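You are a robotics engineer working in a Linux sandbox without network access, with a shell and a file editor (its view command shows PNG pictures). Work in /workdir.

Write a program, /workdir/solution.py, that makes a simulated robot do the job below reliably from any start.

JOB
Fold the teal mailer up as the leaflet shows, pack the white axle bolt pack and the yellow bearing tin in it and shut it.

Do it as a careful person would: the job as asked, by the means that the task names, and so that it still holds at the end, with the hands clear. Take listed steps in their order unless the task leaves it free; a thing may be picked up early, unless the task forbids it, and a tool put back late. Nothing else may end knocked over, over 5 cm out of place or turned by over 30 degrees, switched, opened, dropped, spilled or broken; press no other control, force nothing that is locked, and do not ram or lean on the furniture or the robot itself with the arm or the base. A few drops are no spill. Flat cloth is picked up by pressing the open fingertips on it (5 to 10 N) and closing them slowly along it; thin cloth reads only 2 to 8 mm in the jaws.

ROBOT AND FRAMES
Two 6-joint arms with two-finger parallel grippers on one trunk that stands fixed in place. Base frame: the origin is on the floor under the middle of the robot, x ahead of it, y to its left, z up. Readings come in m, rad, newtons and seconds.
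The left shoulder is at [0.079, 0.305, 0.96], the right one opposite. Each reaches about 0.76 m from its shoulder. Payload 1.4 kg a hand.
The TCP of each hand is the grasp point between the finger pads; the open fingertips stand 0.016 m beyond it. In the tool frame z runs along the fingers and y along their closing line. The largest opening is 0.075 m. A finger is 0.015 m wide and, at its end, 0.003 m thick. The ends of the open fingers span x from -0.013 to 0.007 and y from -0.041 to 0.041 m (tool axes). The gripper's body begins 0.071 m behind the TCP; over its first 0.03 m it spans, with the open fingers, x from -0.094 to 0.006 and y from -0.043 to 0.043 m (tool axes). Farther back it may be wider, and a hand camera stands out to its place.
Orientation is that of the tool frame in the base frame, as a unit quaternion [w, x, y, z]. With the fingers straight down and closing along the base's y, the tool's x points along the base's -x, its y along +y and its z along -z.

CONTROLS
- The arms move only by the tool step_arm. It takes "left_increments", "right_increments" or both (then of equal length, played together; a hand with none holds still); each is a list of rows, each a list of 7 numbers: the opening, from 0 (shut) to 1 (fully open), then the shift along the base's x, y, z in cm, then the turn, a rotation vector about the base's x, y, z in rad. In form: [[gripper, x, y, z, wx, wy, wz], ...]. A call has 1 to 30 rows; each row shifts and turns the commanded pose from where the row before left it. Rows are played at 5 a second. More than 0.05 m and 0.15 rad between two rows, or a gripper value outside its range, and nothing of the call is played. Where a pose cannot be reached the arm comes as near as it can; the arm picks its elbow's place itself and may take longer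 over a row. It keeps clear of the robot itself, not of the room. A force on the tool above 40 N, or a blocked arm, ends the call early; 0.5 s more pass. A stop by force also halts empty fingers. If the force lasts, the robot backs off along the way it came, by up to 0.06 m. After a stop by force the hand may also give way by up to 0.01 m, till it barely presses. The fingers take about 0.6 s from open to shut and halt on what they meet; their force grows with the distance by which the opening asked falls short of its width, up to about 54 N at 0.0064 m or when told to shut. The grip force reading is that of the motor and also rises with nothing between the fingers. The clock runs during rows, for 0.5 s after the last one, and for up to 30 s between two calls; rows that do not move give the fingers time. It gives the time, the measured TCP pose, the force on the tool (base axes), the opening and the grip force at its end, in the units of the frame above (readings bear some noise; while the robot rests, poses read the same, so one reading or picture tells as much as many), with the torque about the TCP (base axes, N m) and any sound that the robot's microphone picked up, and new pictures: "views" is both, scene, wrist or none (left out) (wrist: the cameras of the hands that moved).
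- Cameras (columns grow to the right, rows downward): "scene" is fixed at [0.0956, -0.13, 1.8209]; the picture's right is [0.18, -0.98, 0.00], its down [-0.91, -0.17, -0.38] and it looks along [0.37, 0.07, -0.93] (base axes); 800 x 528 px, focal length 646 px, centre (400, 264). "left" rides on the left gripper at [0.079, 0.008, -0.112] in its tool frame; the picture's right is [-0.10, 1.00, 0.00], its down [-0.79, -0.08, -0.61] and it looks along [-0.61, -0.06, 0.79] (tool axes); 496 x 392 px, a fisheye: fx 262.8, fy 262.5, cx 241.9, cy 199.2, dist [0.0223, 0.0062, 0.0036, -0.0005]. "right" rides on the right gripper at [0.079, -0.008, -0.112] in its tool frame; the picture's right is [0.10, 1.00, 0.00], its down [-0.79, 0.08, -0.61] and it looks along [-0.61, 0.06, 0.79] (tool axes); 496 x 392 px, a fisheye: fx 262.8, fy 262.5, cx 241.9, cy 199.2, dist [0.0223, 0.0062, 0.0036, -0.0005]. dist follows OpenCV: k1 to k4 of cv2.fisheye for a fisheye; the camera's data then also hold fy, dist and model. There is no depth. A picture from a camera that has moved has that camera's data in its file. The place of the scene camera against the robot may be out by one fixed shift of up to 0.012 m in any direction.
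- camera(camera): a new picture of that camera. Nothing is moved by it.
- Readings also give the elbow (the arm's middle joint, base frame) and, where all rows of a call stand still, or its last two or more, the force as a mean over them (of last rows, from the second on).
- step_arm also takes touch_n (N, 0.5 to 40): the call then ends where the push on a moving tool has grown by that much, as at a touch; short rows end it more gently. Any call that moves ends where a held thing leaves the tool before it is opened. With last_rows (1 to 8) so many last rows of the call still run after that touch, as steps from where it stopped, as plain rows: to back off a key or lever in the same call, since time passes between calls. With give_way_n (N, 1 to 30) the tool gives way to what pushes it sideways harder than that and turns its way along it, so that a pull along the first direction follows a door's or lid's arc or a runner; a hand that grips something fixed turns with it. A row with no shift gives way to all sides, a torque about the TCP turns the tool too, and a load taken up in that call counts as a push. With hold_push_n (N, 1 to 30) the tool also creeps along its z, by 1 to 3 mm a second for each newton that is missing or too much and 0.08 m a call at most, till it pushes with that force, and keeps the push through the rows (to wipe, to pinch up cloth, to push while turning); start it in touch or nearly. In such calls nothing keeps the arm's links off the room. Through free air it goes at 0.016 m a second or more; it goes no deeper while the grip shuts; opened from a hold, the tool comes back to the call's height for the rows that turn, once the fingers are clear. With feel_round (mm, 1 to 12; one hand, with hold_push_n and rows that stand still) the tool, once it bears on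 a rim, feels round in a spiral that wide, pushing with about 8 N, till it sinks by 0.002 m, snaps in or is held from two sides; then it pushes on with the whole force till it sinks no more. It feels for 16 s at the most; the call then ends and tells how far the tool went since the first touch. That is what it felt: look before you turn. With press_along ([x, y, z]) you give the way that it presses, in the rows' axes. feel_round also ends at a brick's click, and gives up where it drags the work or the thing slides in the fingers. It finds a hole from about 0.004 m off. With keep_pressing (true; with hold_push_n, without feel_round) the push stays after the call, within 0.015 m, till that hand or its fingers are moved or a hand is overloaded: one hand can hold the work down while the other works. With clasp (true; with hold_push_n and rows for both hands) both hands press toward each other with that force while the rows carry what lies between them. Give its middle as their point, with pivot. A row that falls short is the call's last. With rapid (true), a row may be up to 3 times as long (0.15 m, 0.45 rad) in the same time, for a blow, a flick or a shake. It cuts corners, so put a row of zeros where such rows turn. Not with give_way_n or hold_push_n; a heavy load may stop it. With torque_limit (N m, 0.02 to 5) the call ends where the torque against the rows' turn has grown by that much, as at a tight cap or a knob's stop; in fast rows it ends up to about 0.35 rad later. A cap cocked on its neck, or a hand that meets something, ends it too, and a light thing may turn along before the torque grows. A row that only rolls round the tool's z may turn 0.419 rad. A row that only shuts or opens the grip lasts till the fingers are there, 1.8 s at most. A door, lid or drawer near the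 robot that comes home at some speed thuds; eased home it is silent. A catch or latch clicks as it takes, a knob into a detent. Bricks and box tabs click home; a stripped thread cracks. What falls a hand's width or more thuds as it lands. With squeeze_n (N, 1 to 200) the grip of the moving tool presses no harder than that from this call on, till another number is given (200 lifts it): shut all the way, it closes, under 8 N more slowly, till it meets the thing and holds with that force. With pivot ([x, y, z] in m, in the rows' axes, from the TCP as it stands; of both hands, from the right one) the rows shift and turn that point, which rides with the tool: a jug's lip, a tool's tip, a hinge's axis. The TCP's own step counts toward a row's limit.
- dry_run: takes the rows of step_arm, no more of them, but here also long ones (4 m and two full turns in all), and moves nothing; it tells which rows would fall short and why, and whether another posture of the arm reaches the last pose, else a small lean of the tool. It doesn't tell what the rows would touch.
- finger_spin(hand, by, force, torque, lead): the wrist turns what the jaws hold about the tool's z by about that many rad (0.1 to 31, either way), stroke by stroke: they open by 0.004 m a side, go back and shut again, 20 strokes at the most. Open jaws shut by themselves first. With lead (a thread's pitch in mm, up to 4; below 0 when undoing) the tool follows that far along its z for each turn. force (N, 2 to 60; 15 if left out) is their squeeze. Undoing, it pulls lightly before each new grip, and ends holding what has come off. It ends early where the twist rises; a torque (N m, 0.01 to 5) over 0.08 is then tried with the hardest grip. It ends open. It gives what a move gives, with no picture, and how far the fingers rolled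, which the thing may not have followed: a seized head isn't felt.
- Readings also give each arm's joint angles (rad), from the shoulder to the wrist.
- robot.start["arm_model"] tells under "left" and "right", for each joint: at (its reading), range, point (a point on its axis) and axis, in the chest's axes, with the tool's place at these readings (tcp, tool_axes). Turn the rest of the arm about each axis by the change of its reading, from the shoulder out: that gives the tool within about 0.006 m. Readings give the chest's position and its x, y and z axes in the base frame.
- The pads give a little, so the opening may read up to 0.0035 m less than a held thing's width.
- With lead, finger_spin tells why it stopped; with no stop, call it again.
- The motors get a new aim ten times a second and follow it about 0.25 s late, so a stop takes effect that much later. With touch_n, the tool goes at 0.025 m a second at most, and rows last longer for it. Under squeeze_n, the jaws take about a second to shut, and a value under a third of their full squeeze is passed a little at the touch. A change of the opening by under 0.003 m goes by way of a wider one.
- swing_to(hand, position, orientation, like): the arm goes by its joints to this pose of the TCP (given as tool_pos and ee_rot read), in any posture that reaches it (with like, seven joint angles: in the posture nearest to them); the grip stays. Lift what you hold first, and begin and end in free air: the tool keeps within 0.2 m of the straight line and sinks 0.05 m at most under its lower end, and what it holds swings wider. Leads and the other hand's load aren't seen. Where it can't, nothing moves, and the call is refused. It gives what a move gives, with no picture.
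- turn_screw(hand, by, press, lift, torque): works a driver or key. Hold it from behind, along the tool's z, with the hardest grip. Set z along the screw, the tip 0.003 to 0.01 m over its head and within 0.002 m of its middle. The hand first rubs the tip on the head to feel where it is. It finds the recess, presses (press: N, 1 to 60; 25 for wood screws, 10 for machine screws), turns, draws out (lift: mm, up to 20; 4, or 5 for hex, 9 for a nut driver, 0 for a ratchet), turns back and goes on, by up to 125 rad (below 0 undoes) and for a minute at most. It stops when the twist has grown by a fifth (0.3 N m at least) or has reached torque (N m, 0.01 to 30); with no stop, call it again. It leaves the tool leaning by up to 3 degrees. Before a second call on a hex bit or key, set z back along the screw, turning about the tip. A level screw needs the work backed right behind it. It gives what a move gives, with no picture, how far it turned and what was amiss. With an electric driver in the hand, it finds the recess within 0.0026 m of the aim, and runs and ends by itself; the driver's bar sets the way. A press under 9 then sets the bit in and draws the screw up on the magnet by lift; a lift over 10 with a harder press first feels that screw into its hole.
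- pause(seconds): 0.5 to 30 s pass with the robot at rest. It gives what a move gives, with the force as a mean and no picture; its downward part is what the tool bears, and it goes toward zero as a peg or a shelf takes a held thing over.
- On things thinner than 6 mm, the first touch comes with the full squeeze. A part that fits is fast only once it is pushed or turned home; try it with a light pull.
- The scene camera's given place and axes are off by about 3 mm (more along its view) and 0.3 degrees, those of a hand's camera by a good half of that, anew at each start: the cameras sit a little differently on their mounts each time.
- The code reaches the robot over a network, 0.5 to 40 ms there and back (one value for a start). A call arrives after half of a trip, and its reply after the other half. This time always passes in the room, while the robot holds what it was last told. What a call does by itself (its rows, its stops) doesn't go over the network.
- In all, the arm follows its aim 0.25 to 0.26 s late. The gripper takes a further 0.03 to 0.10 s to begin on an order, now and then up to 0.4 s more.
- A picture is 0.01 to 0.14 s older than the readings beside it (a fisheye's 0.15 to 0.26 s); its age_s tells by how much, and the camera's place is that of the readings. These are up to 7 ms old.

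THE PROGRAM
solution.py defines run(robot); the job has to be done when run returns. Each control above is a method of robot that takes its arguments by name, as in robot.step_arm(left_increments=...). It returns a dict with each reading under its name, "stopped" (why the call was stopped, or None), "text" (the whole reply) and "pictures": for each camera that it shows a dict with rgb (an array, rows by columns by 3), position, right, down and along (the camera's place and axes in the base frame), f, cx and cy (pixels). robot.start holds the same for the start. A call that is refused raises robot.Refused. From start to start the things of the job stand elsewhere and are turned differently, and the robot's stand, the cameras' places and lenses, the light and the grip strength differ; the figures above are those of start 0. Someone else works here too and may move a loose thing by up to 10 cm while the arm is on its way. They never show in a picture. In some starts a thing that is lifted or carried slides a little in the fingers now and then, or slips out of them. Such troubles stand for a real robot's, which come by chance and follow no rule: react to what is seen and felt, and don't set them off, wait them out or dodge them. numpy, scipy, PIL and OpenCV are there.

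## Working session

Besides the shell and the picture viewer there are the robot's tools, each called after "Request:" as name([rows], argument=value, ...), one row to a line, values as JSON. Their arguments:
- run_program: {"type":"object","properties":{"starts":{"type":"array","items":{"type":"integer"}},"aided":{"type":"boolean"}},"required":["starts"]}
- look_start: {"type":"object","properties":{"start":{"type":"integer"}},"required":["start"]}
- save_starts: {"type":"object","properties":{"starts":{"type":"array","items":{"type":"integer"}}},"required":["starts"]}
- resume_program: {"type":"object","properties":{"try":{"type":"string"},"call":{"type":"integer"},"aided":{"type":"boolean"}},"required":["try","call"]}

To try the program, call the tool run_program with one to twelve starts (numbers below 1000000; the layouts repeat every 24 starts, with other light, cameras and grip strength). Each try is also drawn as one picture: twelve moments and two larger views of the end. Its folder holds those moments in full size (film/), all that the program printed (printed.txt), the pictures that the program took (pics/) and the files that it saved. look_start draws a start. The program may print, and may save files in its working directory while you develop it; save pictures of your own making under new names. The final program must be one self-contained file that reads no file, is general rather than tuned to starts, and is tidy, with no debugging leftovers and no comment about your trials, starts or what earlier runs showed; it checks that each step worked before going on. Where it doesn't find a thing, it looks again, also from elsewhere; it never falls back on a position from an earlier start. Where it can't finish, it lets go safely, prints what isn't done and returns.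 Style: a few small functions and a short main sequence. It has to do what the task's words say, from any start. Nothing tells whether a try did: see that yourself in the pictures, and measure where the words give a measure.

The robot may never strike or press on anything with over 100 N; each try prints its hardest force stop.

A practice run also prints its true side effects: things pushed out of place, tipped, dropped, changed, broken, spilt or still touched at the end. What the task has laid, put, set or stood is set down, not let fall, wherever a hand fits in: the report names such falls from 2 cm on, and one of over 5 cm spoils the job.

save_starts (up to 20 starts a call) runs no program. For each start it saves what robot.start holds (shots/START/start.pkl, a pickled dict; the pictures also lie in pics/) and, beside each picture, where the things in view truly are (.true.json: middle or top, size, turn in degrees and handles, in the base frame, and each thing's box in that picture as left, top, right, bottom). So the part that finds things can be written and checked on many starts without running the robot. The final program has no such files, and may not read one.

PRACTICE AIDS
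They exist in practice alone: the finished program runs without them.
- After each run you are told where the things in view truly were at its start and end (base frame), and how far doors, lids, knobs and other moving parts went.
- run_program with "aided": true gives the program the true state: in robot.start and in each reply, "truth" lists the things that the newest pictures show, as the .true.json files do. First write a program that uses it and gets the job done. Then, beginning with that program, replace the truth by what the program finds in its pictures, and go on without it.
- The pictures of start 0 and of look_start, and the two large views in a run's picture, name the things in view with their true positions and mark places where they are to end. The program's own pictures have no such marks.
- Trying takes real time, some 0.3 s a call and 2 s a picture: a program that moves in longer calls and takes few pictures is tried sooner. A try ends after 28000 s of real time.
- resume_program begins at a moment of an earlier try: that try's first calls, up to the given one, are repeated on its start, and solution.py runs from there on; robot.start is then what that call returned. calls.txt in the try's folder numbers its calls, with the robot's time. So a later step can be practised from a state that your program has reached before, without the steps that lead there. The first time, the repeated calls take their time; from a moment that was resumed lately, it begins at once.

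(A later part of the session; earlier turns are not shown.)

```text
truly, parts that move: teal mailer left inner wall turns from 90 (shut) to 0 (open) degrees: 0 at the start, 0 to 111.9 on the way, 89.5 at the end; teal mailer left back ear turns from 90 (shut) to 0 (open) degrees: 0 at the start, -30.1 to 160.1 on the way, 89.5 at the end; teal mailer left wall top turns from 90 (shut) to 0 (open) degrees: 0 at the start, -0.4 to 98.3 on the way, 89.8 at the end; teal mailer tuck flap turns from 90 (shut) to 0 (open) degrees: -0 at the start, -1.4 to 114.4 on the way, 88.5 at the end; teal mailer left lid wing turns from 90 (shut) to 0 (open) degrees: 0 at the start, 0 to 156 on the way, 92.1 at the end; teal mailer lid turns from 90 (shut) to 0 (open) degrees: -0 at the start, -1.6 to 90.9 on the way, 90.9 at the end; teal mailer left outer wall turns from 90 (shut) to 0 (open) degrees: 0 at the start, 0 to 90.5 on the way, 89.5 at the end; teal mailer back wall turns from 90 (shut) to 0 (open) degrees: -0 at the start, -0 to 148.6 on the way, 91.3 at the end
done 397

start 14: the program ran to its end; ended at 777 s after 410 calls; force stops 0; side effects: none; picture: runs/056_start14/film.png
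truly, at the start (base frame, m): teal mailer middle [0.456, -0.012, 0.741], turned 130.0 degrees; white axle bolt pack middle [0.491, -0.299, 0.751], turned 10.0 degrees; teal mailer inside top [0.453, -0.015, 0.743], turned 130.0 degrees; yellow bearing tin middle [0.502, 0.314, 0.75], turned -117.0 degrees; teal mailer lid middle [0.319, -0.128, 0.741], turned to -0.0 degrees (shut 90.0, open 0.0); teal mailer back wall middle [0.387, -0.071, 0.741], turned to -0.0 degrees (shut 90.0, open 0.0); teal mailer tuck flap middle [0.253, -0.184, 0.741], turned to -0.0 degrees (shut 90.0, open 0.0); teal mailer right lid wing middle [0.247, -0.046, 0.741], turned to 0.0 degrees (shut 90.0, open 0.0); teal mailer right inner wall middle [0.332, 0.136, 0.741], turned to 0.0 degrees (shut 90.0, open 0.0); teal mailer right wall top middle [0.353, 0.111, 0.741], turned to 0.0 degrees (shut 90.0, open 0.0); teal mailer left lid wing middle [0.388, -0.212, 0.741], turned to 0.0 degrees (shut 90.0, open 0.0); teal mailer right outer wall middle [0.374, 0.086, 0.741], turned to 0.0 degrees (shut 90.0, open 0.0); teal mailer right back ear middle [0.309, 0.024, 0.741], turned to 0.0 degrees (shut 90.0, open 0.0); teal mailer left back ear middle [0.467, -0.163, 0.741], turned to 0.0 degrees (shut 90.0, open 0.0); teal mailer right front ear middle [0.446, 0.139, 0.741], turned to -0.0 degrees (shut 90.0, open 0.0); teal mailer left outer wall middle [0.539, -0.11, 0.741], turned to 0.0 degrees (shut 90.0, open 0.0)
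truly, at the end (base frame, m): teal mailer middle [0.389, 0.042, 0.741], turned -118.0 degrees; teal mailer right wall top middle [0.344, -0.042, 0.8], turned to 91.1 degrees (shut 90.0, open 0.0); teal mailer left wall top middle [0.434, 0.126, 0.801], turned to 83.5 degrees (shut 90.0, open 0.0); teal mailer right front ear middle [0.311, -0.024, 0.772], turned to 89.5 degrees (shut 90.0, open 0.0); teal mailer left front ear middle [0.402, 0.143, 0.772], turned to 89.5 degrees (shut 90.0, open 0.0); teal mailer right outer wall middle [0.342, -0.045, 0.771], turned to 89.5 degrees (shut 90.0, open 0.0); teal mailer left outer wall middle [0.436, 0.129, 0.771], turned to 89.6 degrees (shut 90.0, open 0.0); teal mailer right lid wing middle [0.348, -0.034, 0.776], turned to 92.1 degrees (shut 90.0, open 0.0); teal mailer right inner wall middle [0.346, -0.038, 0.771], turned to 88.2 degrees (shut 90.0, open 0.0); teal mailer left inner wall middle [0.432, 0.122, 0.772], turned to 95.7 degrees (shut 90.0, open 0.0); teal mailer left lid wing middle [0.43, 0.118, 0.776], turned to 90.8 degrees (shut 90.0, open 0.0); teal mailer lid middle [0.389, 0.042, 0.798], turned to 90.9 degrees (shut 90.0, open 0.0); teal mailer tuck flap middle [0.337, 0.07, 0.77], turned to 88.5 degrees (shut 90.0, open 0.0); teal mailer front wall middle [0.333, 0.072, 0.771], turned to 84.6 degrees (shut 90.0, open 0.0); teal mailer back wall middle [0.443, 0.013, 0.771], turned to 91.3 degrees (shut 90.0, open 0.0)
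truly, parts that move: teal mailer lid turns from 90 (shut) to 0 (open) degrees: -0 at the start, -1.2 to 90.9 on the way, 90.9 at the end; teal mailer back wall turns from 90 (shut) to 0 (open) degrees: -0 at the start, -0.1 to 148.9 on the way, 91.3 at the end; teal mailer tuck flap turns from 90 (shut) to 0 (open) degrees: -0 at the start, -2.1 to 114.8 on the way, 88.5 at the end; teal mailer right lid wing turns from 90 (shut) to 0 (open) degrees: 0 at the start, 0 to 154.7 on the way, 92.1 at the end; teal mailer right inner wall turns from 90 (shut) to 0 (open) degrees: 0 at the start, 0 to 111.2 on the way, 88.2 at the end; teal mailer right wall top turns from 90 (shut) to 0 (open) degrees: 0 at the start, -0.2 to 98.1 on the way, 91.1 at the end; teal mailer left lid wing turns from 90 (shut) to 0 (open) degrees: 0 at the start, -0.6 to 153 on the way, 90.8 at the end; teal mailer right outer wall turns from 90 (shut) to 0 (open) degrees: 0 at the start, -0.1 to 90.5 on the way, 89.5 at the end
done 410

start 0: the program ran to its end; ended at 698 s after 364 calls; force stops 1, the hardest at 40 N; side effects: none; picture: runs/056_start0/film.png
truly, at the start (base frame, m): teal mailer middle [0.464, -0.208, 0.741], turned -88.0 degrees; white axle bolt pack middle [0.382, -0.481, 0.751], turned 13.0 degrees; teal mailer inside top [0.468, -0.208, 0.743], turned -88.0 degrees; yellow bearing tin middle [0.441, 0.241, 0.75], turned -148.0 degrees; teal mailer right front ear middle [0.38, -0.334, 0.741], turned to -0.0 degrees (shut 90.0, open 0.0); teal mailer right inner wall middle [0.472, -0.401, 0.741], turned to 0.0 degrees (shut 90.0, open 0.0); teal mailer right wall top middle [0.471, -0.369, 0.741], turned to 0.0 degrees (shut 90.0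, open 0.0); teal mailer right outer wall middle [0.47, -0.336, 0.741], turned to 0.0 degrees (shut 90.0, open 0.0); paste pot middle [0.626, -0.535, 0.761], turned -100.0 degrees
truly, at the end (base frame, m): teal mailer middle [0.383, 0.034, 0.741], turned -117.0 degrees; teal mailer right wall top middle [0.34, -0.051, 0.801], turned to 83.9 degrees (shut 90.0, open 0.0); teal mailer right front ear middle [0.308, -0.034, 0.772], turned to 89.5 degrees (shut 90.0, open 0.0); teal mailer left wall top middle [0.426, 0.119, 0.8], turned to 91.9 degrees (shut 90.0, open 0.0); teal mailer right outer wall middle [0.339, -0.054, 0.771], turned to 89.6 degrees (shut 90.0, open 0.0); teal mailer right inner wall middle [0.342, -0.048, 0.772], turned to 95.4 degrees (shut 90.0, open 0.0); teal mailer right lid wing middle [0.344, -0.043, 0.776], turned to 92.4 degrees (shut 90.0, open 0.0); teal mailer left front ear middle [0.393, 0.136, 0.772], turned to 89.5 degrees (shut 90.0, open 0.0); teal mailer left outer wall middle [0.427, 0.122, 0.771], turned to 89.5 degrees (shut 90.0, open 0.0); teal mailer left lid wing middle [0.422, 0.112, 0.776], turned to 89.0 degrees (shut 90.0, open 0.0); teal mailer left inner wall middle [0.424, 0.116, 0.771], turned to 87.4 degrees (shut 90.0, open 0.0); teal mailer lid middle [0.383, 0.034, 0.798], turned to 90.9 degrees (shut 90.0, open 0.0); teal mailer tuck flap middle [0.33, 0.061, 0.77], turned to 88.5 degrees (shut 90.0, open 0.0); teal mailer front wall middle [0.326, 0.063, 0.771], turned to 84.7 degrees (shut 90.0, open 0.0); teal mailer back wall middle [0.437, 0.007, 0.771], turned to 91.3 degrees (shut 90.0, open 0.0)
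truly, parts that move: teal mailer right front ear turns from 90 (shut) to 0 (open) degrees: -0 at the start, -11.7 to 167 on the way, 89.5 at the end; teal mailer right inner wall turns from 90 (shut) to 0 (open) degrees: 0 at the start, 0 to 111.3 on the way, 95.4 at the end; teal mailer right wall top turns from 90 (shut) to 0 (open) degrees: 0 at the start, -0.3 to 88.9 on the way, 83.9 at the end; teal mailer right outer wall turns from 90 (shut) to 0 (open) degrees: 0 at the start, -0.1 to 90.6 on the way, 89.6 at the end; teal mailer front wall turns from 90 (shut) to 0 (open) degrees: 0 at the start, 0 to 140.4 on the way, 84.7 at the end; teal mailer right back ear turns from 90 (shut) to 0 (open) degrees: 0 at the start, -31 to 155.5 on the way, 89.6 at the end; teal mailer left inner wall turns from 90 (shut) to 0 (open) degrees: 0 at the start, 0 to 110.6 on the way, 87.4 at the end; teal mailer back wall turns from 90 (shut) to 0 (open) degrees: -0 at the start, -0 to 148.8 on the way, 91.3 at the end
done 364

start 1: the program ran to its end; ended at 719 s after 367 calls; force stops 0; side effects: mailer front is still touched; picture: runs/056_start1/film.png
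truly, at the start (base frame, m): teal mailer middle [0.412, -0.049, 0.741], turned -120.0 degrees; white axle bolt pack middle [0.381, -0.437, 0.751], turned -165.0 degrees; teal mailer inside top [0.415, -0.051, 0.743], turned -120.0 degrees; yellow bearing tin middle [0.49, 0.273, 0.75], turned -167.0 degrees; teal mailer right wall top middle [0.333, -0.189, 0.741], turned to 0.0 degrees (shut 90.0, open 0.0); teal mailer right inner wall middle [0.317, -0.217, 0.741], turned to 0.0 degrees (shut 90.0, open 0.0); teal mailer right outer wall middle [0.349, -0.16, 0.741], turned to 0.0 degrees (shut 90.0, open 0.0); teal mailer right back ear middle [0.43, -0.2, 0.741], turned to 0.0 degrees (shut 90.0, open 0.0); teal mailer right front ear middle [0.274, -0.111, 0.741], turned to -0.0 degrees (shut 90.0, open 0.0); teal mailer right lid wing middle [0.516, -0.233, 0.741], turned to 0.0 degrees (shut 90.0, open 0.0); teal mailer back wall middle [0.491, -0.094, 0.741], turned to -0.0 degrees (shut 90.0, open 0.0); teal mailer front wall middle [0.333, -0.004, 0.741], turned to 0.0 degrees (shut 90.0, open 0.0); teal mailer left front ear middle [0.394, 0.102, 0.741], turned to -0.0 degrees (shut 90.0, open 0.0); teal mailer lid middle [0.569, -0.138, 0.741], turned to -0.0 degrees (shut 90.0, open 0.0); teal mailer left outer wall middle [0.475, 0.062, 0.741], turned to 0.0 degrees (shut 90.0, open 0.0); teal mailer left wall top middle [0.491, 0.091, 0.741], turned to 0.0 degrees (shut 90.0, open 0.0)
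truly, at the end (base frame, m): teal mailer middle [0.401, 0.021, 0.741], turned -104.0 degrees; white axle bolt pack middle [0.396, -0.019, 0.754], turned 166.0 degrees; teal mailer inside top [0.405, 0.02, 0.743], turned -104.0 degrees; yellow bearing tin middle [0.415, 0.053, 0.753], turned 173.0 degrees; teal mailer left front ear middle [0.389, 0.122, 0.771], turned to 89.5 degrees (shut 90.0, open 0.0); teal mailer front wall middle [0.34, 0.036, 0.771], turned to 87.0 degrees (shut 90.0, open 0.0); teal mailer left inner wall middle [0.423, 0.11, 0.771], turned to 87.1 degrees (shut 90.0, open 0.0); teal mailer left wall top middle [0.424, 0.114, 0.8], turned to 92.2 degrees (shut 90.0, open 0.0); teal mailer left outer wall middle [0.424, 0.117, 0.771], turned to 89.5 degrees (shut 90.0, open 0.0); teal mailer right lid wing middle [0.419, -0.074, 0.862], turned to 86.7 degrees (shut 90.0, open 0.0); teal mailer left lid wing middle [0.461, 0.096, 0.862], turned to 89.5 degrees (shut 90.0, open 0.0); teal mailer back wall middle [0.461, 0.007, 0.771], turned to 89.7 degrees (shut 90.0, open 0.0); teal mailer right wall top middle [0.378, -0.071, 0.801], turned to 82.2 degrees (shut 90.0, open 0.0); teal mailer lid middle [0.462, 0.006, 0.86], turned to -0.4 degrees (shut 90.0, open 0.0); teal mailer right inner wall middle [0.379, -0.068, 0.772], turned to 97.0 degrees (shut 90.0, open 0.0); teal mailer right outer wall middle [0.377, -0.074, 0.771], turned to 89.6 degrees (shut 90.0, open 0.0)
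truly, parts that move: teal mailer right wall top turns from 90 (shut) to 0 (open) degrees: 0 at the start, 0 to 98.3 on the way, 82.2 at the end; teal mailer right inner wall turns from 90 (shut) to 0 (open) degrees: 0 at the start, 0 to 110 on the way, 97 at the end; teal mailer right outer wall turns from 90 (shut) to 0 (open) degrees: 0 at the start, 0 to 90.5 on the way, 89.6 at the end; teal mailer right back ear turns from 90 (shut) to 0 (open) degrees: 0 at the start, -30.6 to 153.6 on the way, 89.6 at the end; teal mailer right front ear turns from 90 (shut) to 0 (open) degrees: -0 at the start, -26.6 to 156.9 on the way, 89.5 at the end; teal mailer right lid wing turns from 90 (shut) to 0 (open) degrees: 0 at the start, -0.3 to 156.5 on the way, 86.7 at the end; teal mailer back wall turns from 90 (shut) to 0 (open) degrees: -0 at the start, -0 to 148.7 on the way, 89.7 at the end; teal mailer front wall turns from 90 (shut) to 0 (open) degrees: 0 at the start, 0 to 145.8 on the way, 87 at the end
FAILED in fold_wings Trouble('the right wing does not stay folded')

start 2: the program ran to its end; ended at 727 s after 381 calls; force stops 0; side effects: none; picture: runs/056_start2/film.png
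truly, at the start (base frame, m): teal mailer middle [0.376, 0.098, 0.741], turned -113.0 degrees; white axle bolt pack middle [0.557, -0.159, 0.751], turned 22.0 degrees; teal mailer inside top [0.38, 0.096, 0.743], turned -113.0 degrees; yellow bearing tin middle [0.471, 0.331, 0.75], turned -158.0 degrees; teal mailer left front ear middle [0.341, 0.245, 0.741], turned to -0.0 degrees (shut 90.0, open 0.0); teal mailer front wall middle [0.293, 0.133, 0.741], turned to 0.0 degrees (shut 90.0, open 0.0); teal mailer left outer wall middle [0.426, 0.216, 0.741], turned to 0.0 degrees (shut 90.0, open 0.0); teal mailer left wall top middle [0.439, 0.246, 0.741], turned to 0.0 degrees (shut 90.0, open 0.0); teal mailer left inner wall middle [0.451, 0.276, 0.741], turned to 0.0 degrees (shut 90.0, open 0.0); teal mailer left back ear middle [0.506, 0.175, 0.741], turned to 0.0 degrees (shut 90.0, open 0.0); teal mailer right front ear middle [0.246, 0.02, 0.741], turned to -0.0 degrees (shut 90.0, open 0.0); teal mailer back wall middle [0.46, 0.062, 0.741], turned to -0.0 degrees (shut 90.0, open 0.0); paste pot middle [0.576, -0.435, 0.761], turned -100.0 degrees; teal mailer right outer wall middle [0.326, -0.02, 0.741], turned to 0.0 degrees (shut 90.0, open 0.0); teal mailer right wall top middle [0.314, -0.051, 0.741], turned to 0.0 degrees (shut 90.0, open 0.0); teal mailer left lid wing middle [0.586, 0.127, 0.741], turned to 0.0 degrees (shut 90.0, open 0.0)
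truly, at the end (base frame, m): teal mailer middle [0.38, 0.036, 0.741], turned -118.0 degrees; teal mailer right wall top middle [0.336, -0.048, 0.801], turned to 88.1 degrees (shut 90.0, open 0.0); teal mailer left wall top middle [0.425, 0.12, 0.801], turned to 89.7 degrees (shut 90.0, open 0.0); teal mailer right front ear middle [0.303, -0.031, 0.772], turned to 89.5 degrees (shut 90.0, open 0.0); teal mailer right outer wall middle [0.334, -0.051, 0.771], turned to 89.5 degrees (shut 90.0, open 0.0); teal mailer right lid wing middle [0.34, -0.041, 0.776], turned to 91.7 degrees (shut 90.0, open 0.0); teal mailer right inner wall middle [0.337, -0.045, 0.772], turned to 91.2 degrees (shut 90.0, open 0.0); teal mailer left front ear middle [0.393, 0.137, 0.772], turned to 89.5 degrees (shut 90.0, open 0.0); teal mailer left outer wall middle [0.427, 0.122, 0.771], turned to 89.5 degrees (shut 90.0, open 0.0); teal mailer left lid wing middle [0.421, 0.113, 0.776], turned to 89.4 degrees (shut 90.0, open 0.0); teal mailer left inner wall middle [0.423, 0.116, 0.772], turned to 89.6 degrees (shut 90.0, open 0.0); teal mailer lid middle [0.381, 0.035, 0.798], turned to 90.9 degrees (shut 90.0, open 0.0); teal mailer tuck flap middle [0.328, 0.063, 0.77], turned to 88.5 degrees (shut 90.0, open 0.0); teal mailer front wall middle [0.324, 0.066, 0.771], turned to 84.4 degrees (shut 90.0, open 0.0); teal mailer back wall middle [0.434, 0.007, 0.771], turned to 91.3 degrees (shut 90.0, open 0.0); mailer leaflet middle [0.831, 0.07, 0.873], turned -88.0 degrees
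truly, parts that move: teal mailer left front ear turns from 90 (shut) to 0 (open) degrees: -0 at the start, -21.7 to 162.2 on the way, 89.5 at the end; teal mailer front wall turns from 90 (shut) to 0 (open) degrees: 0 at the start, 0 to 144.1 on the way, 84.4 at the end; teal mailer left outer wall turns from 90 (shut) to 0 (open) degrees: 0 at the start, 0 to 90.5 on the way, 89.5 at the end; teal mailer left wall top turns from 90 (shut) to 0 (open) degrees: 0 at the start, -0.4 to 97.7 on the way, 89.7 at the end; teal mailer left inner wall turns from 90 (shut) to 0 (open) degrees: 0 at the start, 0 to 111.1 on the way, 89.6 at the end; teal mailer left back ear turns from 90 (shut) to 0 (open) degrees: 0 at the start, -31.3 to 157 on the way, 89.5 at the end; teal mailer right front ear turns from 90 (shut) to 0 (open) degrees: -0 at the start, -21.7 to 163.6 on the way, 89.5 at the end; teal mailer back wall turns from 90 (shut) to 0 (open) degrees: -0 at the start, -0 to 148.9 on the way, 91.3 at the end
done 381

start 3: the program ran to its end; ended at 744 s after 392 calls; force stops 0; side effects: none; picture: runs/056_start3/film.png
truly, at the start (base frame, m): teal mailer middle [0.503, 0.061, 0.741], turned 168.0 degrees; white axle bolt pack middle [0.374, -0.32, 0.751], turned -26.0 degrees; teal mailer inside top [0.502, 0.057, 0.743], turned 168.0 degrees; yellow bearing tin middle [0.438, 0.344, 0.75], turned -52.0 degrees; teal mailer right front ear middle [0.401, 0.174, 0.741], turned to -0.0 degrees (shut 90.0, open 0.0); teal mailer right lid wing middle [0.359, -0.095, 0.741], turned to 0.0 degrees (shut 90.0, open 0.0); teal mailer right wall top middle [0.345, 0.094, 0.741], turned to 0.0 degrees (shut 90.0, open 0.0); teal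 mailer right inner wall middle [0.314, 0.101, 0.741], turned to 0.0 degrees (shut 90.0, open 0.0); teal mailer right outer wall middle [0.377, 0.087, 0.741], turned to 0.0 degrees (shut 90.0, open 0.0); teal mailer right back ear middle [0.365, -0.002, 0.741], turned to 0.0 degrees (shut 90.0, open 0.0); teal mailer front wall middle [0.521, 0.15, 0.741], turned to 0.0 degrees (shut 90.0, open 0.0); teal mailer lid middle [0.466, -0.116, 0.741], turned to -0.0 degrees (shut 90.0, open 0.0); teal mailer tuck flap middle [0.448, -0.2, 0.741], turned to -0.0 degrees (shut 90.0, open 0.0); teal mailer back wall middle [0.484, -0.028, 0.741], turned to -0.0 degrees (shut 90.0, open 0.0); teal mailer left lid wing middle [0.572, -0.139, 0.741], turned to 0.0 degrees (shut 90.0, open 0.0); teal mailer left front ear middle [0.641, 0.124, 0.741], turned to -0.0 degrees (shut 90.0, open 0.0)
truly, at the end (base frame, m): teal mailer middle [0.387, 0.043, 0.741], turned -115.0 degrees; teal mailer right wall top middle [0.347, -0.043, 0.801], turned to 81.2 degrees (shut 90.0, open 0.0); teal mailer left wall top middle [0.428, 0.129, 0.801], turned to 83.9 degrees (shut 90.0, open 0.0); teal mailer right front ear middle [0.313, -0.027, 0.772], turned to 89.6 degrees (shut 90.0, open 0.0); teal mailer right outer wall middle [0.345, -0.046, 0.771], turned to 89.6 degrees (shut 90.0, open 0.0); teal mailer left front ear middle [0.394, 0.145, 0.772], turned to 89.9 degrees (shut 90.0, open 0.0); teal mailer right inner wall middle [0.348, -0.039, 0.773], turned to 98.0 degrees (shut 90.0, open 0.0); teal mailer right lid wing middle [0.35, -0.035, 0.776], turned to 91.8 degrees (shut 90.0, open 0.0); teal mailer left outer wall middle [0.429, 0.132, 0.771], turned to 89.6 degrees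 (shut 90.0, open 0.0); teal mailer left lid wing middle [0.424, 0.122, 0.776], turned to 90.0 degrees (shut 90.0, open 0.0); teal mailer left inner wall middle [0.426, 0.126, 0.772], turned to 95.4 degrees (shut 90.0, open 0.0); teal mailer lid middle [0.387, 0.043, 0.798], turned to 90.9 degrees (shut 90.0, open 0.0); teal mailer tuck flap middle [0.334, 0.069, 0.77], turned to 88.5 degrees (shut 90.0, open 0.0); teal mailer front wall middle [0.329, 0.071, 0.771], turned to 83.9 degrees (shut 90.0, open 0.0); teal mailer back wall middle [0.442, 0.017, 0.771], turned to 91.3 degrees (shut 90.0, open 0.0); paste pot middle [0.576, -0.385, 0.761], turned -100.0 degrees
truly, parts that move: teal mailer right front ear turns from 90 (shut) to 0 (open) degrees: -0 at the start, -23.8 to 164.2 on the way, 89.6 at the end; teal mailer right lid wing turns from 90 (shut) to 0 (open) degrees: 0 at the start, -0.3 to 154.3 on the way, 91.8 at the end; teal mailer right wall top turns from 90 (shut) to 0 (open) degrees: 0 at the start, 0 to 88.4 on the way, 81.2 at the end; teal mailer right inner wall turns from 90 (shut) to 0 (open) degrees: 0 at the start, 0 to 109.1 on the way, 98 at the end; teal mailer right outer wall turns from 90 (shut) to 0 (open) degrees: 0 at the start, -0.1 to 90.7 on the way, 89.6 at the end; teal mailer right back ear turns from 90 (shut) to 0 (open) degrees: 0 at the start, -36.3 to 150.7 on the way, 89.6 at the end; teal mailer front wall turns from 90 (shut) to 0 (open) degrees: 0 at the start, 0 to 144.8 on the way, 83.9 at the end; teal mailer lid turns from 90 (shut) to 0 (open) degrees: -0 at the start, -2.4 to 90.9 on the way, 90.9 at the end
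done 392

start 5: the program ran to its end; ended at 687 s after 351 calls; force stops 0; side effects: mailer front is still touched; picture: runs/056_start5/film.png
truly, at the start (base frame, m): teal mailer middle [0.401, 0.064, 0.741], turned -75.0 degrees; white axle bolt pack middle [0.302, -0.374, 0.751], turned -42.0 degrees; teal mailer inside top [0.405, 0.066, 0.743], turned -75.0 degrees; yellow bearing tin middle [0.481, 0.37, 0.75], turned -168.0 degrees; teal mailer left front ear middle [0.283, 0.159, 0.741], turned to -0.0 degrees (shut 90.0, open 0.0); teal mailer right front ear middle [0.347, -0.077, 0.741], turned to -0.0 degrees (shut 90.0, open 0.0); teal mailer front wall middle [0.314, 0.041, 0.741], turned to 0.0 degrees (shut 90.0, open 0.0); teal mailer left outer wall middle [0.368, 0.188, 0.741], turned to 0.0 degrees (shut 90.0, open 0.0); teal mailer left wall top middle [0.36, 0.22, 0.741], turned to 0.0 degrees (shut 90.0, open 0.0); teal mailer left inner wall middle [0.351, 0.251, 0.741], turned to 0.0 degrees (shut 90.0, open 0.0); teal mailer right wall top middle [0.443, -0.091, 0.741], turned to 0.0 degrees (shut 90.0, open 0.0); teal mailer right outer wall middle [0.435, -0.059, 0.741], turned to 0.0 degrees (shut 90.0, open 0.0); teal mailer right inner wall middle [0.452, -0.122, 0.741], turned to 0.0 degrees (shut 90.0, open 0.0); teal mailer left back ear middle [0.456, 0.206, 0.741], turned to 0.0 degrees (shut 90.0, open 0.0); teal mailer back wall middle [0.489, 0.088, 0.741], turned to -0.0 degrees (shut 90.0, open 0.0); teal mailer right back ear middle [0.52, -0.03, 0.741], turned to 0.0 degrees (shut 90.0, open 0.0)
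truly, at the end (base frame, m): teal mailer middle [0.402, 0.02, 0.741], turned -104.0 degrees; white axle bolt pack middle [0.4, -0.012, 0.754], turned -13.0 degrees; teal mailer inside top [0.406, 0.019, 0.743], turned -104.0 degrees; yellow bearing tin middle [0.415, 0.055, 0.753], turned 160.0 degrees; teal mailer front wall middle [0.341, 0.035, 0.771], turned to 88.0 degrees (shut 90.0, open 0.0); teal mailer left inner wall middle [0.423, 0.109, 0.771], turned to 88.4 degrees (shut 90.0, open 0.0); teal mailer left outer wall middle [0.425, 0.116, 0.771], turned to 89.5 degrees (shut 90.0, open 0.0); teal mailer left wall top middle [0.424, 0.113, 0.8], turned to 90.9 degrees (shut 90.0, open 0.0); teal mailer right lid wing middle [0.424, -0.073, 0.863], turned to 95.4 degrees (shut 90.0, open 0.0); teal mailer back wall middle [0.462, 0.006, 0.771], turned to 89.0 degrees (shut 90.0, open 0.0); teal mailer left lid wing middle [0.464, 0.094, 0.863], turned to 92.3 degrees (shut 90.0, open 0.0); teal mailer right wall top middle [0.379, -0.072, 0.8], turned to 91.3 degrees (shut 90.0, open 0.0); teal mailer right inner wall middle [0.38, -0.069, 0.771], turned to 88.0 degrees (shut 90.0, open 0.0); teal mailer lid middle [0.465, 0.005, 0.86], turned to -1.5 degrees (shut 90.0, open 0.0); teal mailer right outer wall middle [0.379, -0.076, 0.771], turned to 89.5 degrees (shut 90.0, open 0.0); teal mailer tuck flap middle [0.468, 0.004, 0.946], turned to 0.3 degrees (shut 90.0, open 0.0)
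truly, parts that move: teal mailer left front ear turns from 90 (shut) to 0 (open) degrees: -0 at the start, -14.4 to 159.3 on the way, 89.5 at the end; teal mailer right front ear turns from 90 (shut) to 0 (open) degrees: -0 at the start, -14.4 to 168.1 on the way, 89.5 at the end; teal mailer front wall turns from 90 (shut) to 0 (open) degrees: 0 at the start, 0 to 141.7 on the way, 88 at the end; teal mailer left outer wall turns from 90 (shut) to 0 (open) degrees: 0 at the start, -0.3 to 90.5 on the way, 89.5 at the end; teal mailer left wall top turns from 90 (shut) to 0 (open) degrees: 0 at the start, -0.4 to 94 on the way, 90.9 at the end; teal mailer left inner wall turns from 90 (shut) to 0 (open) degrees: 0 at the start, 0 to 111 on the way, 88.4 at the end; teal mailer right wall top turns from 90 (shut) to 0 (open) degrees: 0 at the start, -0.2 to 98.8 on the way, 91.3 at the end; teal mailer right outer wall turns from 90 (shut) to 0 (open) degrees: 0 at the start, -0.1 to 90.5 on the way, 89.5 at the end
FAILED in fold_wings Trouble('the right wing does not stay folded')

start 6: the program ran to its end; ended at 710 s after 371 calls; force stops 0; side effects: none; picture: runs/056_start6/film.png
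truly, at the start (base frame, m): teal mailer middle [0.405, -0.028, 0.741], turned -103.0 degrees; white axle bolt pack middle [0.352, -0.374, 0.751], turned -59.0 degrees; teal mailer inside top [0.409, -0.029, 0.743], turned -103.0 degrees; yellow bearing tin middle [0.458, 0.228, 0.75], turned -31.0 degrees; teal mailer right wall top middle [0.368, -0.185, 0.741], turned to 0.0 degrees (shut 90.0, open 0.0); teal mailer right inner wall middle [0.361, -0.216, 0.741], turned to 0.0 degrees (shut 90.0, open 0.0); teal mailer right outer wall middle [0.376, -0.153, 0.741], turned to 0.0 degrees (shut 90.0, open 0.0); teal mailer right front ear middle [0.29, -0.127, 0.741], turned to -0.0 degrees (shut 90.0, open 0.0); teal mailer right back ear middle [0.465, -0.168, 0.741], turned to 0.0 degrees (shut 90.0, open 0.0); teal mailer left front ear middle [0.346, 0.111, 0.741], turned to -0.0 degrees (shut 90.0, open 0.0); teal mailer front wall middle [0.317, -0.007, 0.741], turned to 0.0 degrees (shut 90.0, open 0.0); teal mailer back wall middle [0.494, -0.049, 0.741], turned to -0.0 degrees (shut 90.0, open 0.0); teal mailer right lid wing middle [0.557, -0.176, 0.741], turned to 0.0 degrees (shut 90.0, open 0.0); teal mailer left outer wall middle [0.435, 0.096, 0.741], turned to 0.0 degrees (shut 90.0, open 0.0); teal mailer left wall top middle [0.442, 0.128, 0.741], turned to 0.0 degrees (shut 90.0, open 0.0); teal mailer left inner wall middle [0.45, 0.16, 0.741], turned to 0.0 degrees (shut 90.0, open 0.0)
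truly, at the end (base frame, m): teal mailer middle [0.39, 0.04, 0.741], turned -117.0 degrees; teal mailer left wall top middle [0.434, 0.125, 0.801], turned to 84.8 degrees (shut 90.0, open 0.0); teal mailer right wall top middle [0.347, -0.045, 0.801], turned to 86.2 degrees (shut 90.0, open 0.0); teal mailer left front ear middle [0.401, 0.141, 0.772], turned to 89.6 degrees (shut 90.0, open 0.0); teal mailer right front ear middle [0.314, -0.028, 0.772], turned to 89.8 degrees (shut 90.0, open 0.0); teal mailer left outer wall middle [0.435, 0.128, 0.771], turned to 89.5 degrees (shut 90.0, open 0.0); teal mailer right outer wall middle [0.345, -0.048, 0.771], turned to 89.5 degrees (shut 90.0, open 0.0); teal mailer left inner wall middle [0.432, 0.121, 0.772], turned to 94.5 degrees (shut 90.0, open 0.0); teal mailer left lid wing middle [0.429, 0.117, 0.776], turned to 91.4 degrees (shut 90.0, open 0.0); teal mailer right lid wing middle [0.35, -0.038, 0.776], turned to 89.0 degrees (shut 90.0, open 0.0); teal mailer right inner wall middle [0.348, -0.041, 0.772], turned to 93.0 degrees (shut 90.0, open 0.0); teal mailer lid middle [0.39, 0.04, 0.798], turned to 90.9 degrees (shut 90.0, open 0.0); teal mailer tuck flap middle [0.338, 0.067, 0.77], turned to 88.5 degrees (shut 90.0, open 0.0); teal mailer front wall middle [0.333, 0.069, 0.771], turned to 84.2 degrees (shut 90.0, open 0.0); teal mailer back wall middle [0.444, 0.012, 0.771], turned to 91.3 degrees (shut 90.0, open 0.0)
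truly, parts that move: teal mailer right wall top turns from 90 (shut) to 0 (open) degrees: 0 at the start, -0.2 to 88.2 on the way, 86.2 at the end; teal mailer right inner wall turns from 90 (shut) to 0 (open) degrees: 0 at the start, 0 to 111.3 on the way, 93 at the end; teal mailer right outer wall turns from 90 (shut) to 0 (open) degrees: 0 at the start, 0 to 90.6 on the way, 89.5 at the end; teal mailer right front ear turns from 90 (shut) to 0 (open) degrees: -0 at the start, -26.4 to 161.5 on the way, 89.8 at the end; teal mailer right back ear turns from 90 (shut) to 0 (open) degrees: 0 at the start, -27.9 to 157.1 on the way, 89.5 at the end; teal mailer left front ear turns from 90 (shut) to 0 (open) degrees: -0 at the start, -26.4 to 161.9 on the way, 89.6 at the end; teal mailer front wall turns from 90 (shut) to 0 (open) degrees: 0 at the start, 0 to 145.8 on the way, 84.2 at the end; teal mailer back wall turns from 90 (shut) to 0 (open) degrees: -0 at the start, -0 to 148.1 on the way, 91.3 at the end
done 371
```

```bash
cd /workdir; ls; wc -l src/*.py; ls runs | tail -20
```

```text
dev
pics
runs
shots
solution.py
src
start0
  129 src/10_geometry.py
  194 src/20_arms.py
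  250 src/30_vision.py
   89 src/35_plan.py
  165 src/40_cell.py
   69 src/50_touch.py
  210 src/55_arrange.py
  285 src/60_fold.py
  151 src/70_shut.py
   38 src/90_main.py
 1580 total
050_start14
050_start15
050_start19
050_start4
050_start8
051_start4
052_start4
053_start4
054_start4
055_start4
056_start0
056_start1
056_start14
056_start15
056_start19
056_start2
056_start3
056_start5
056_start6
056_start8
```

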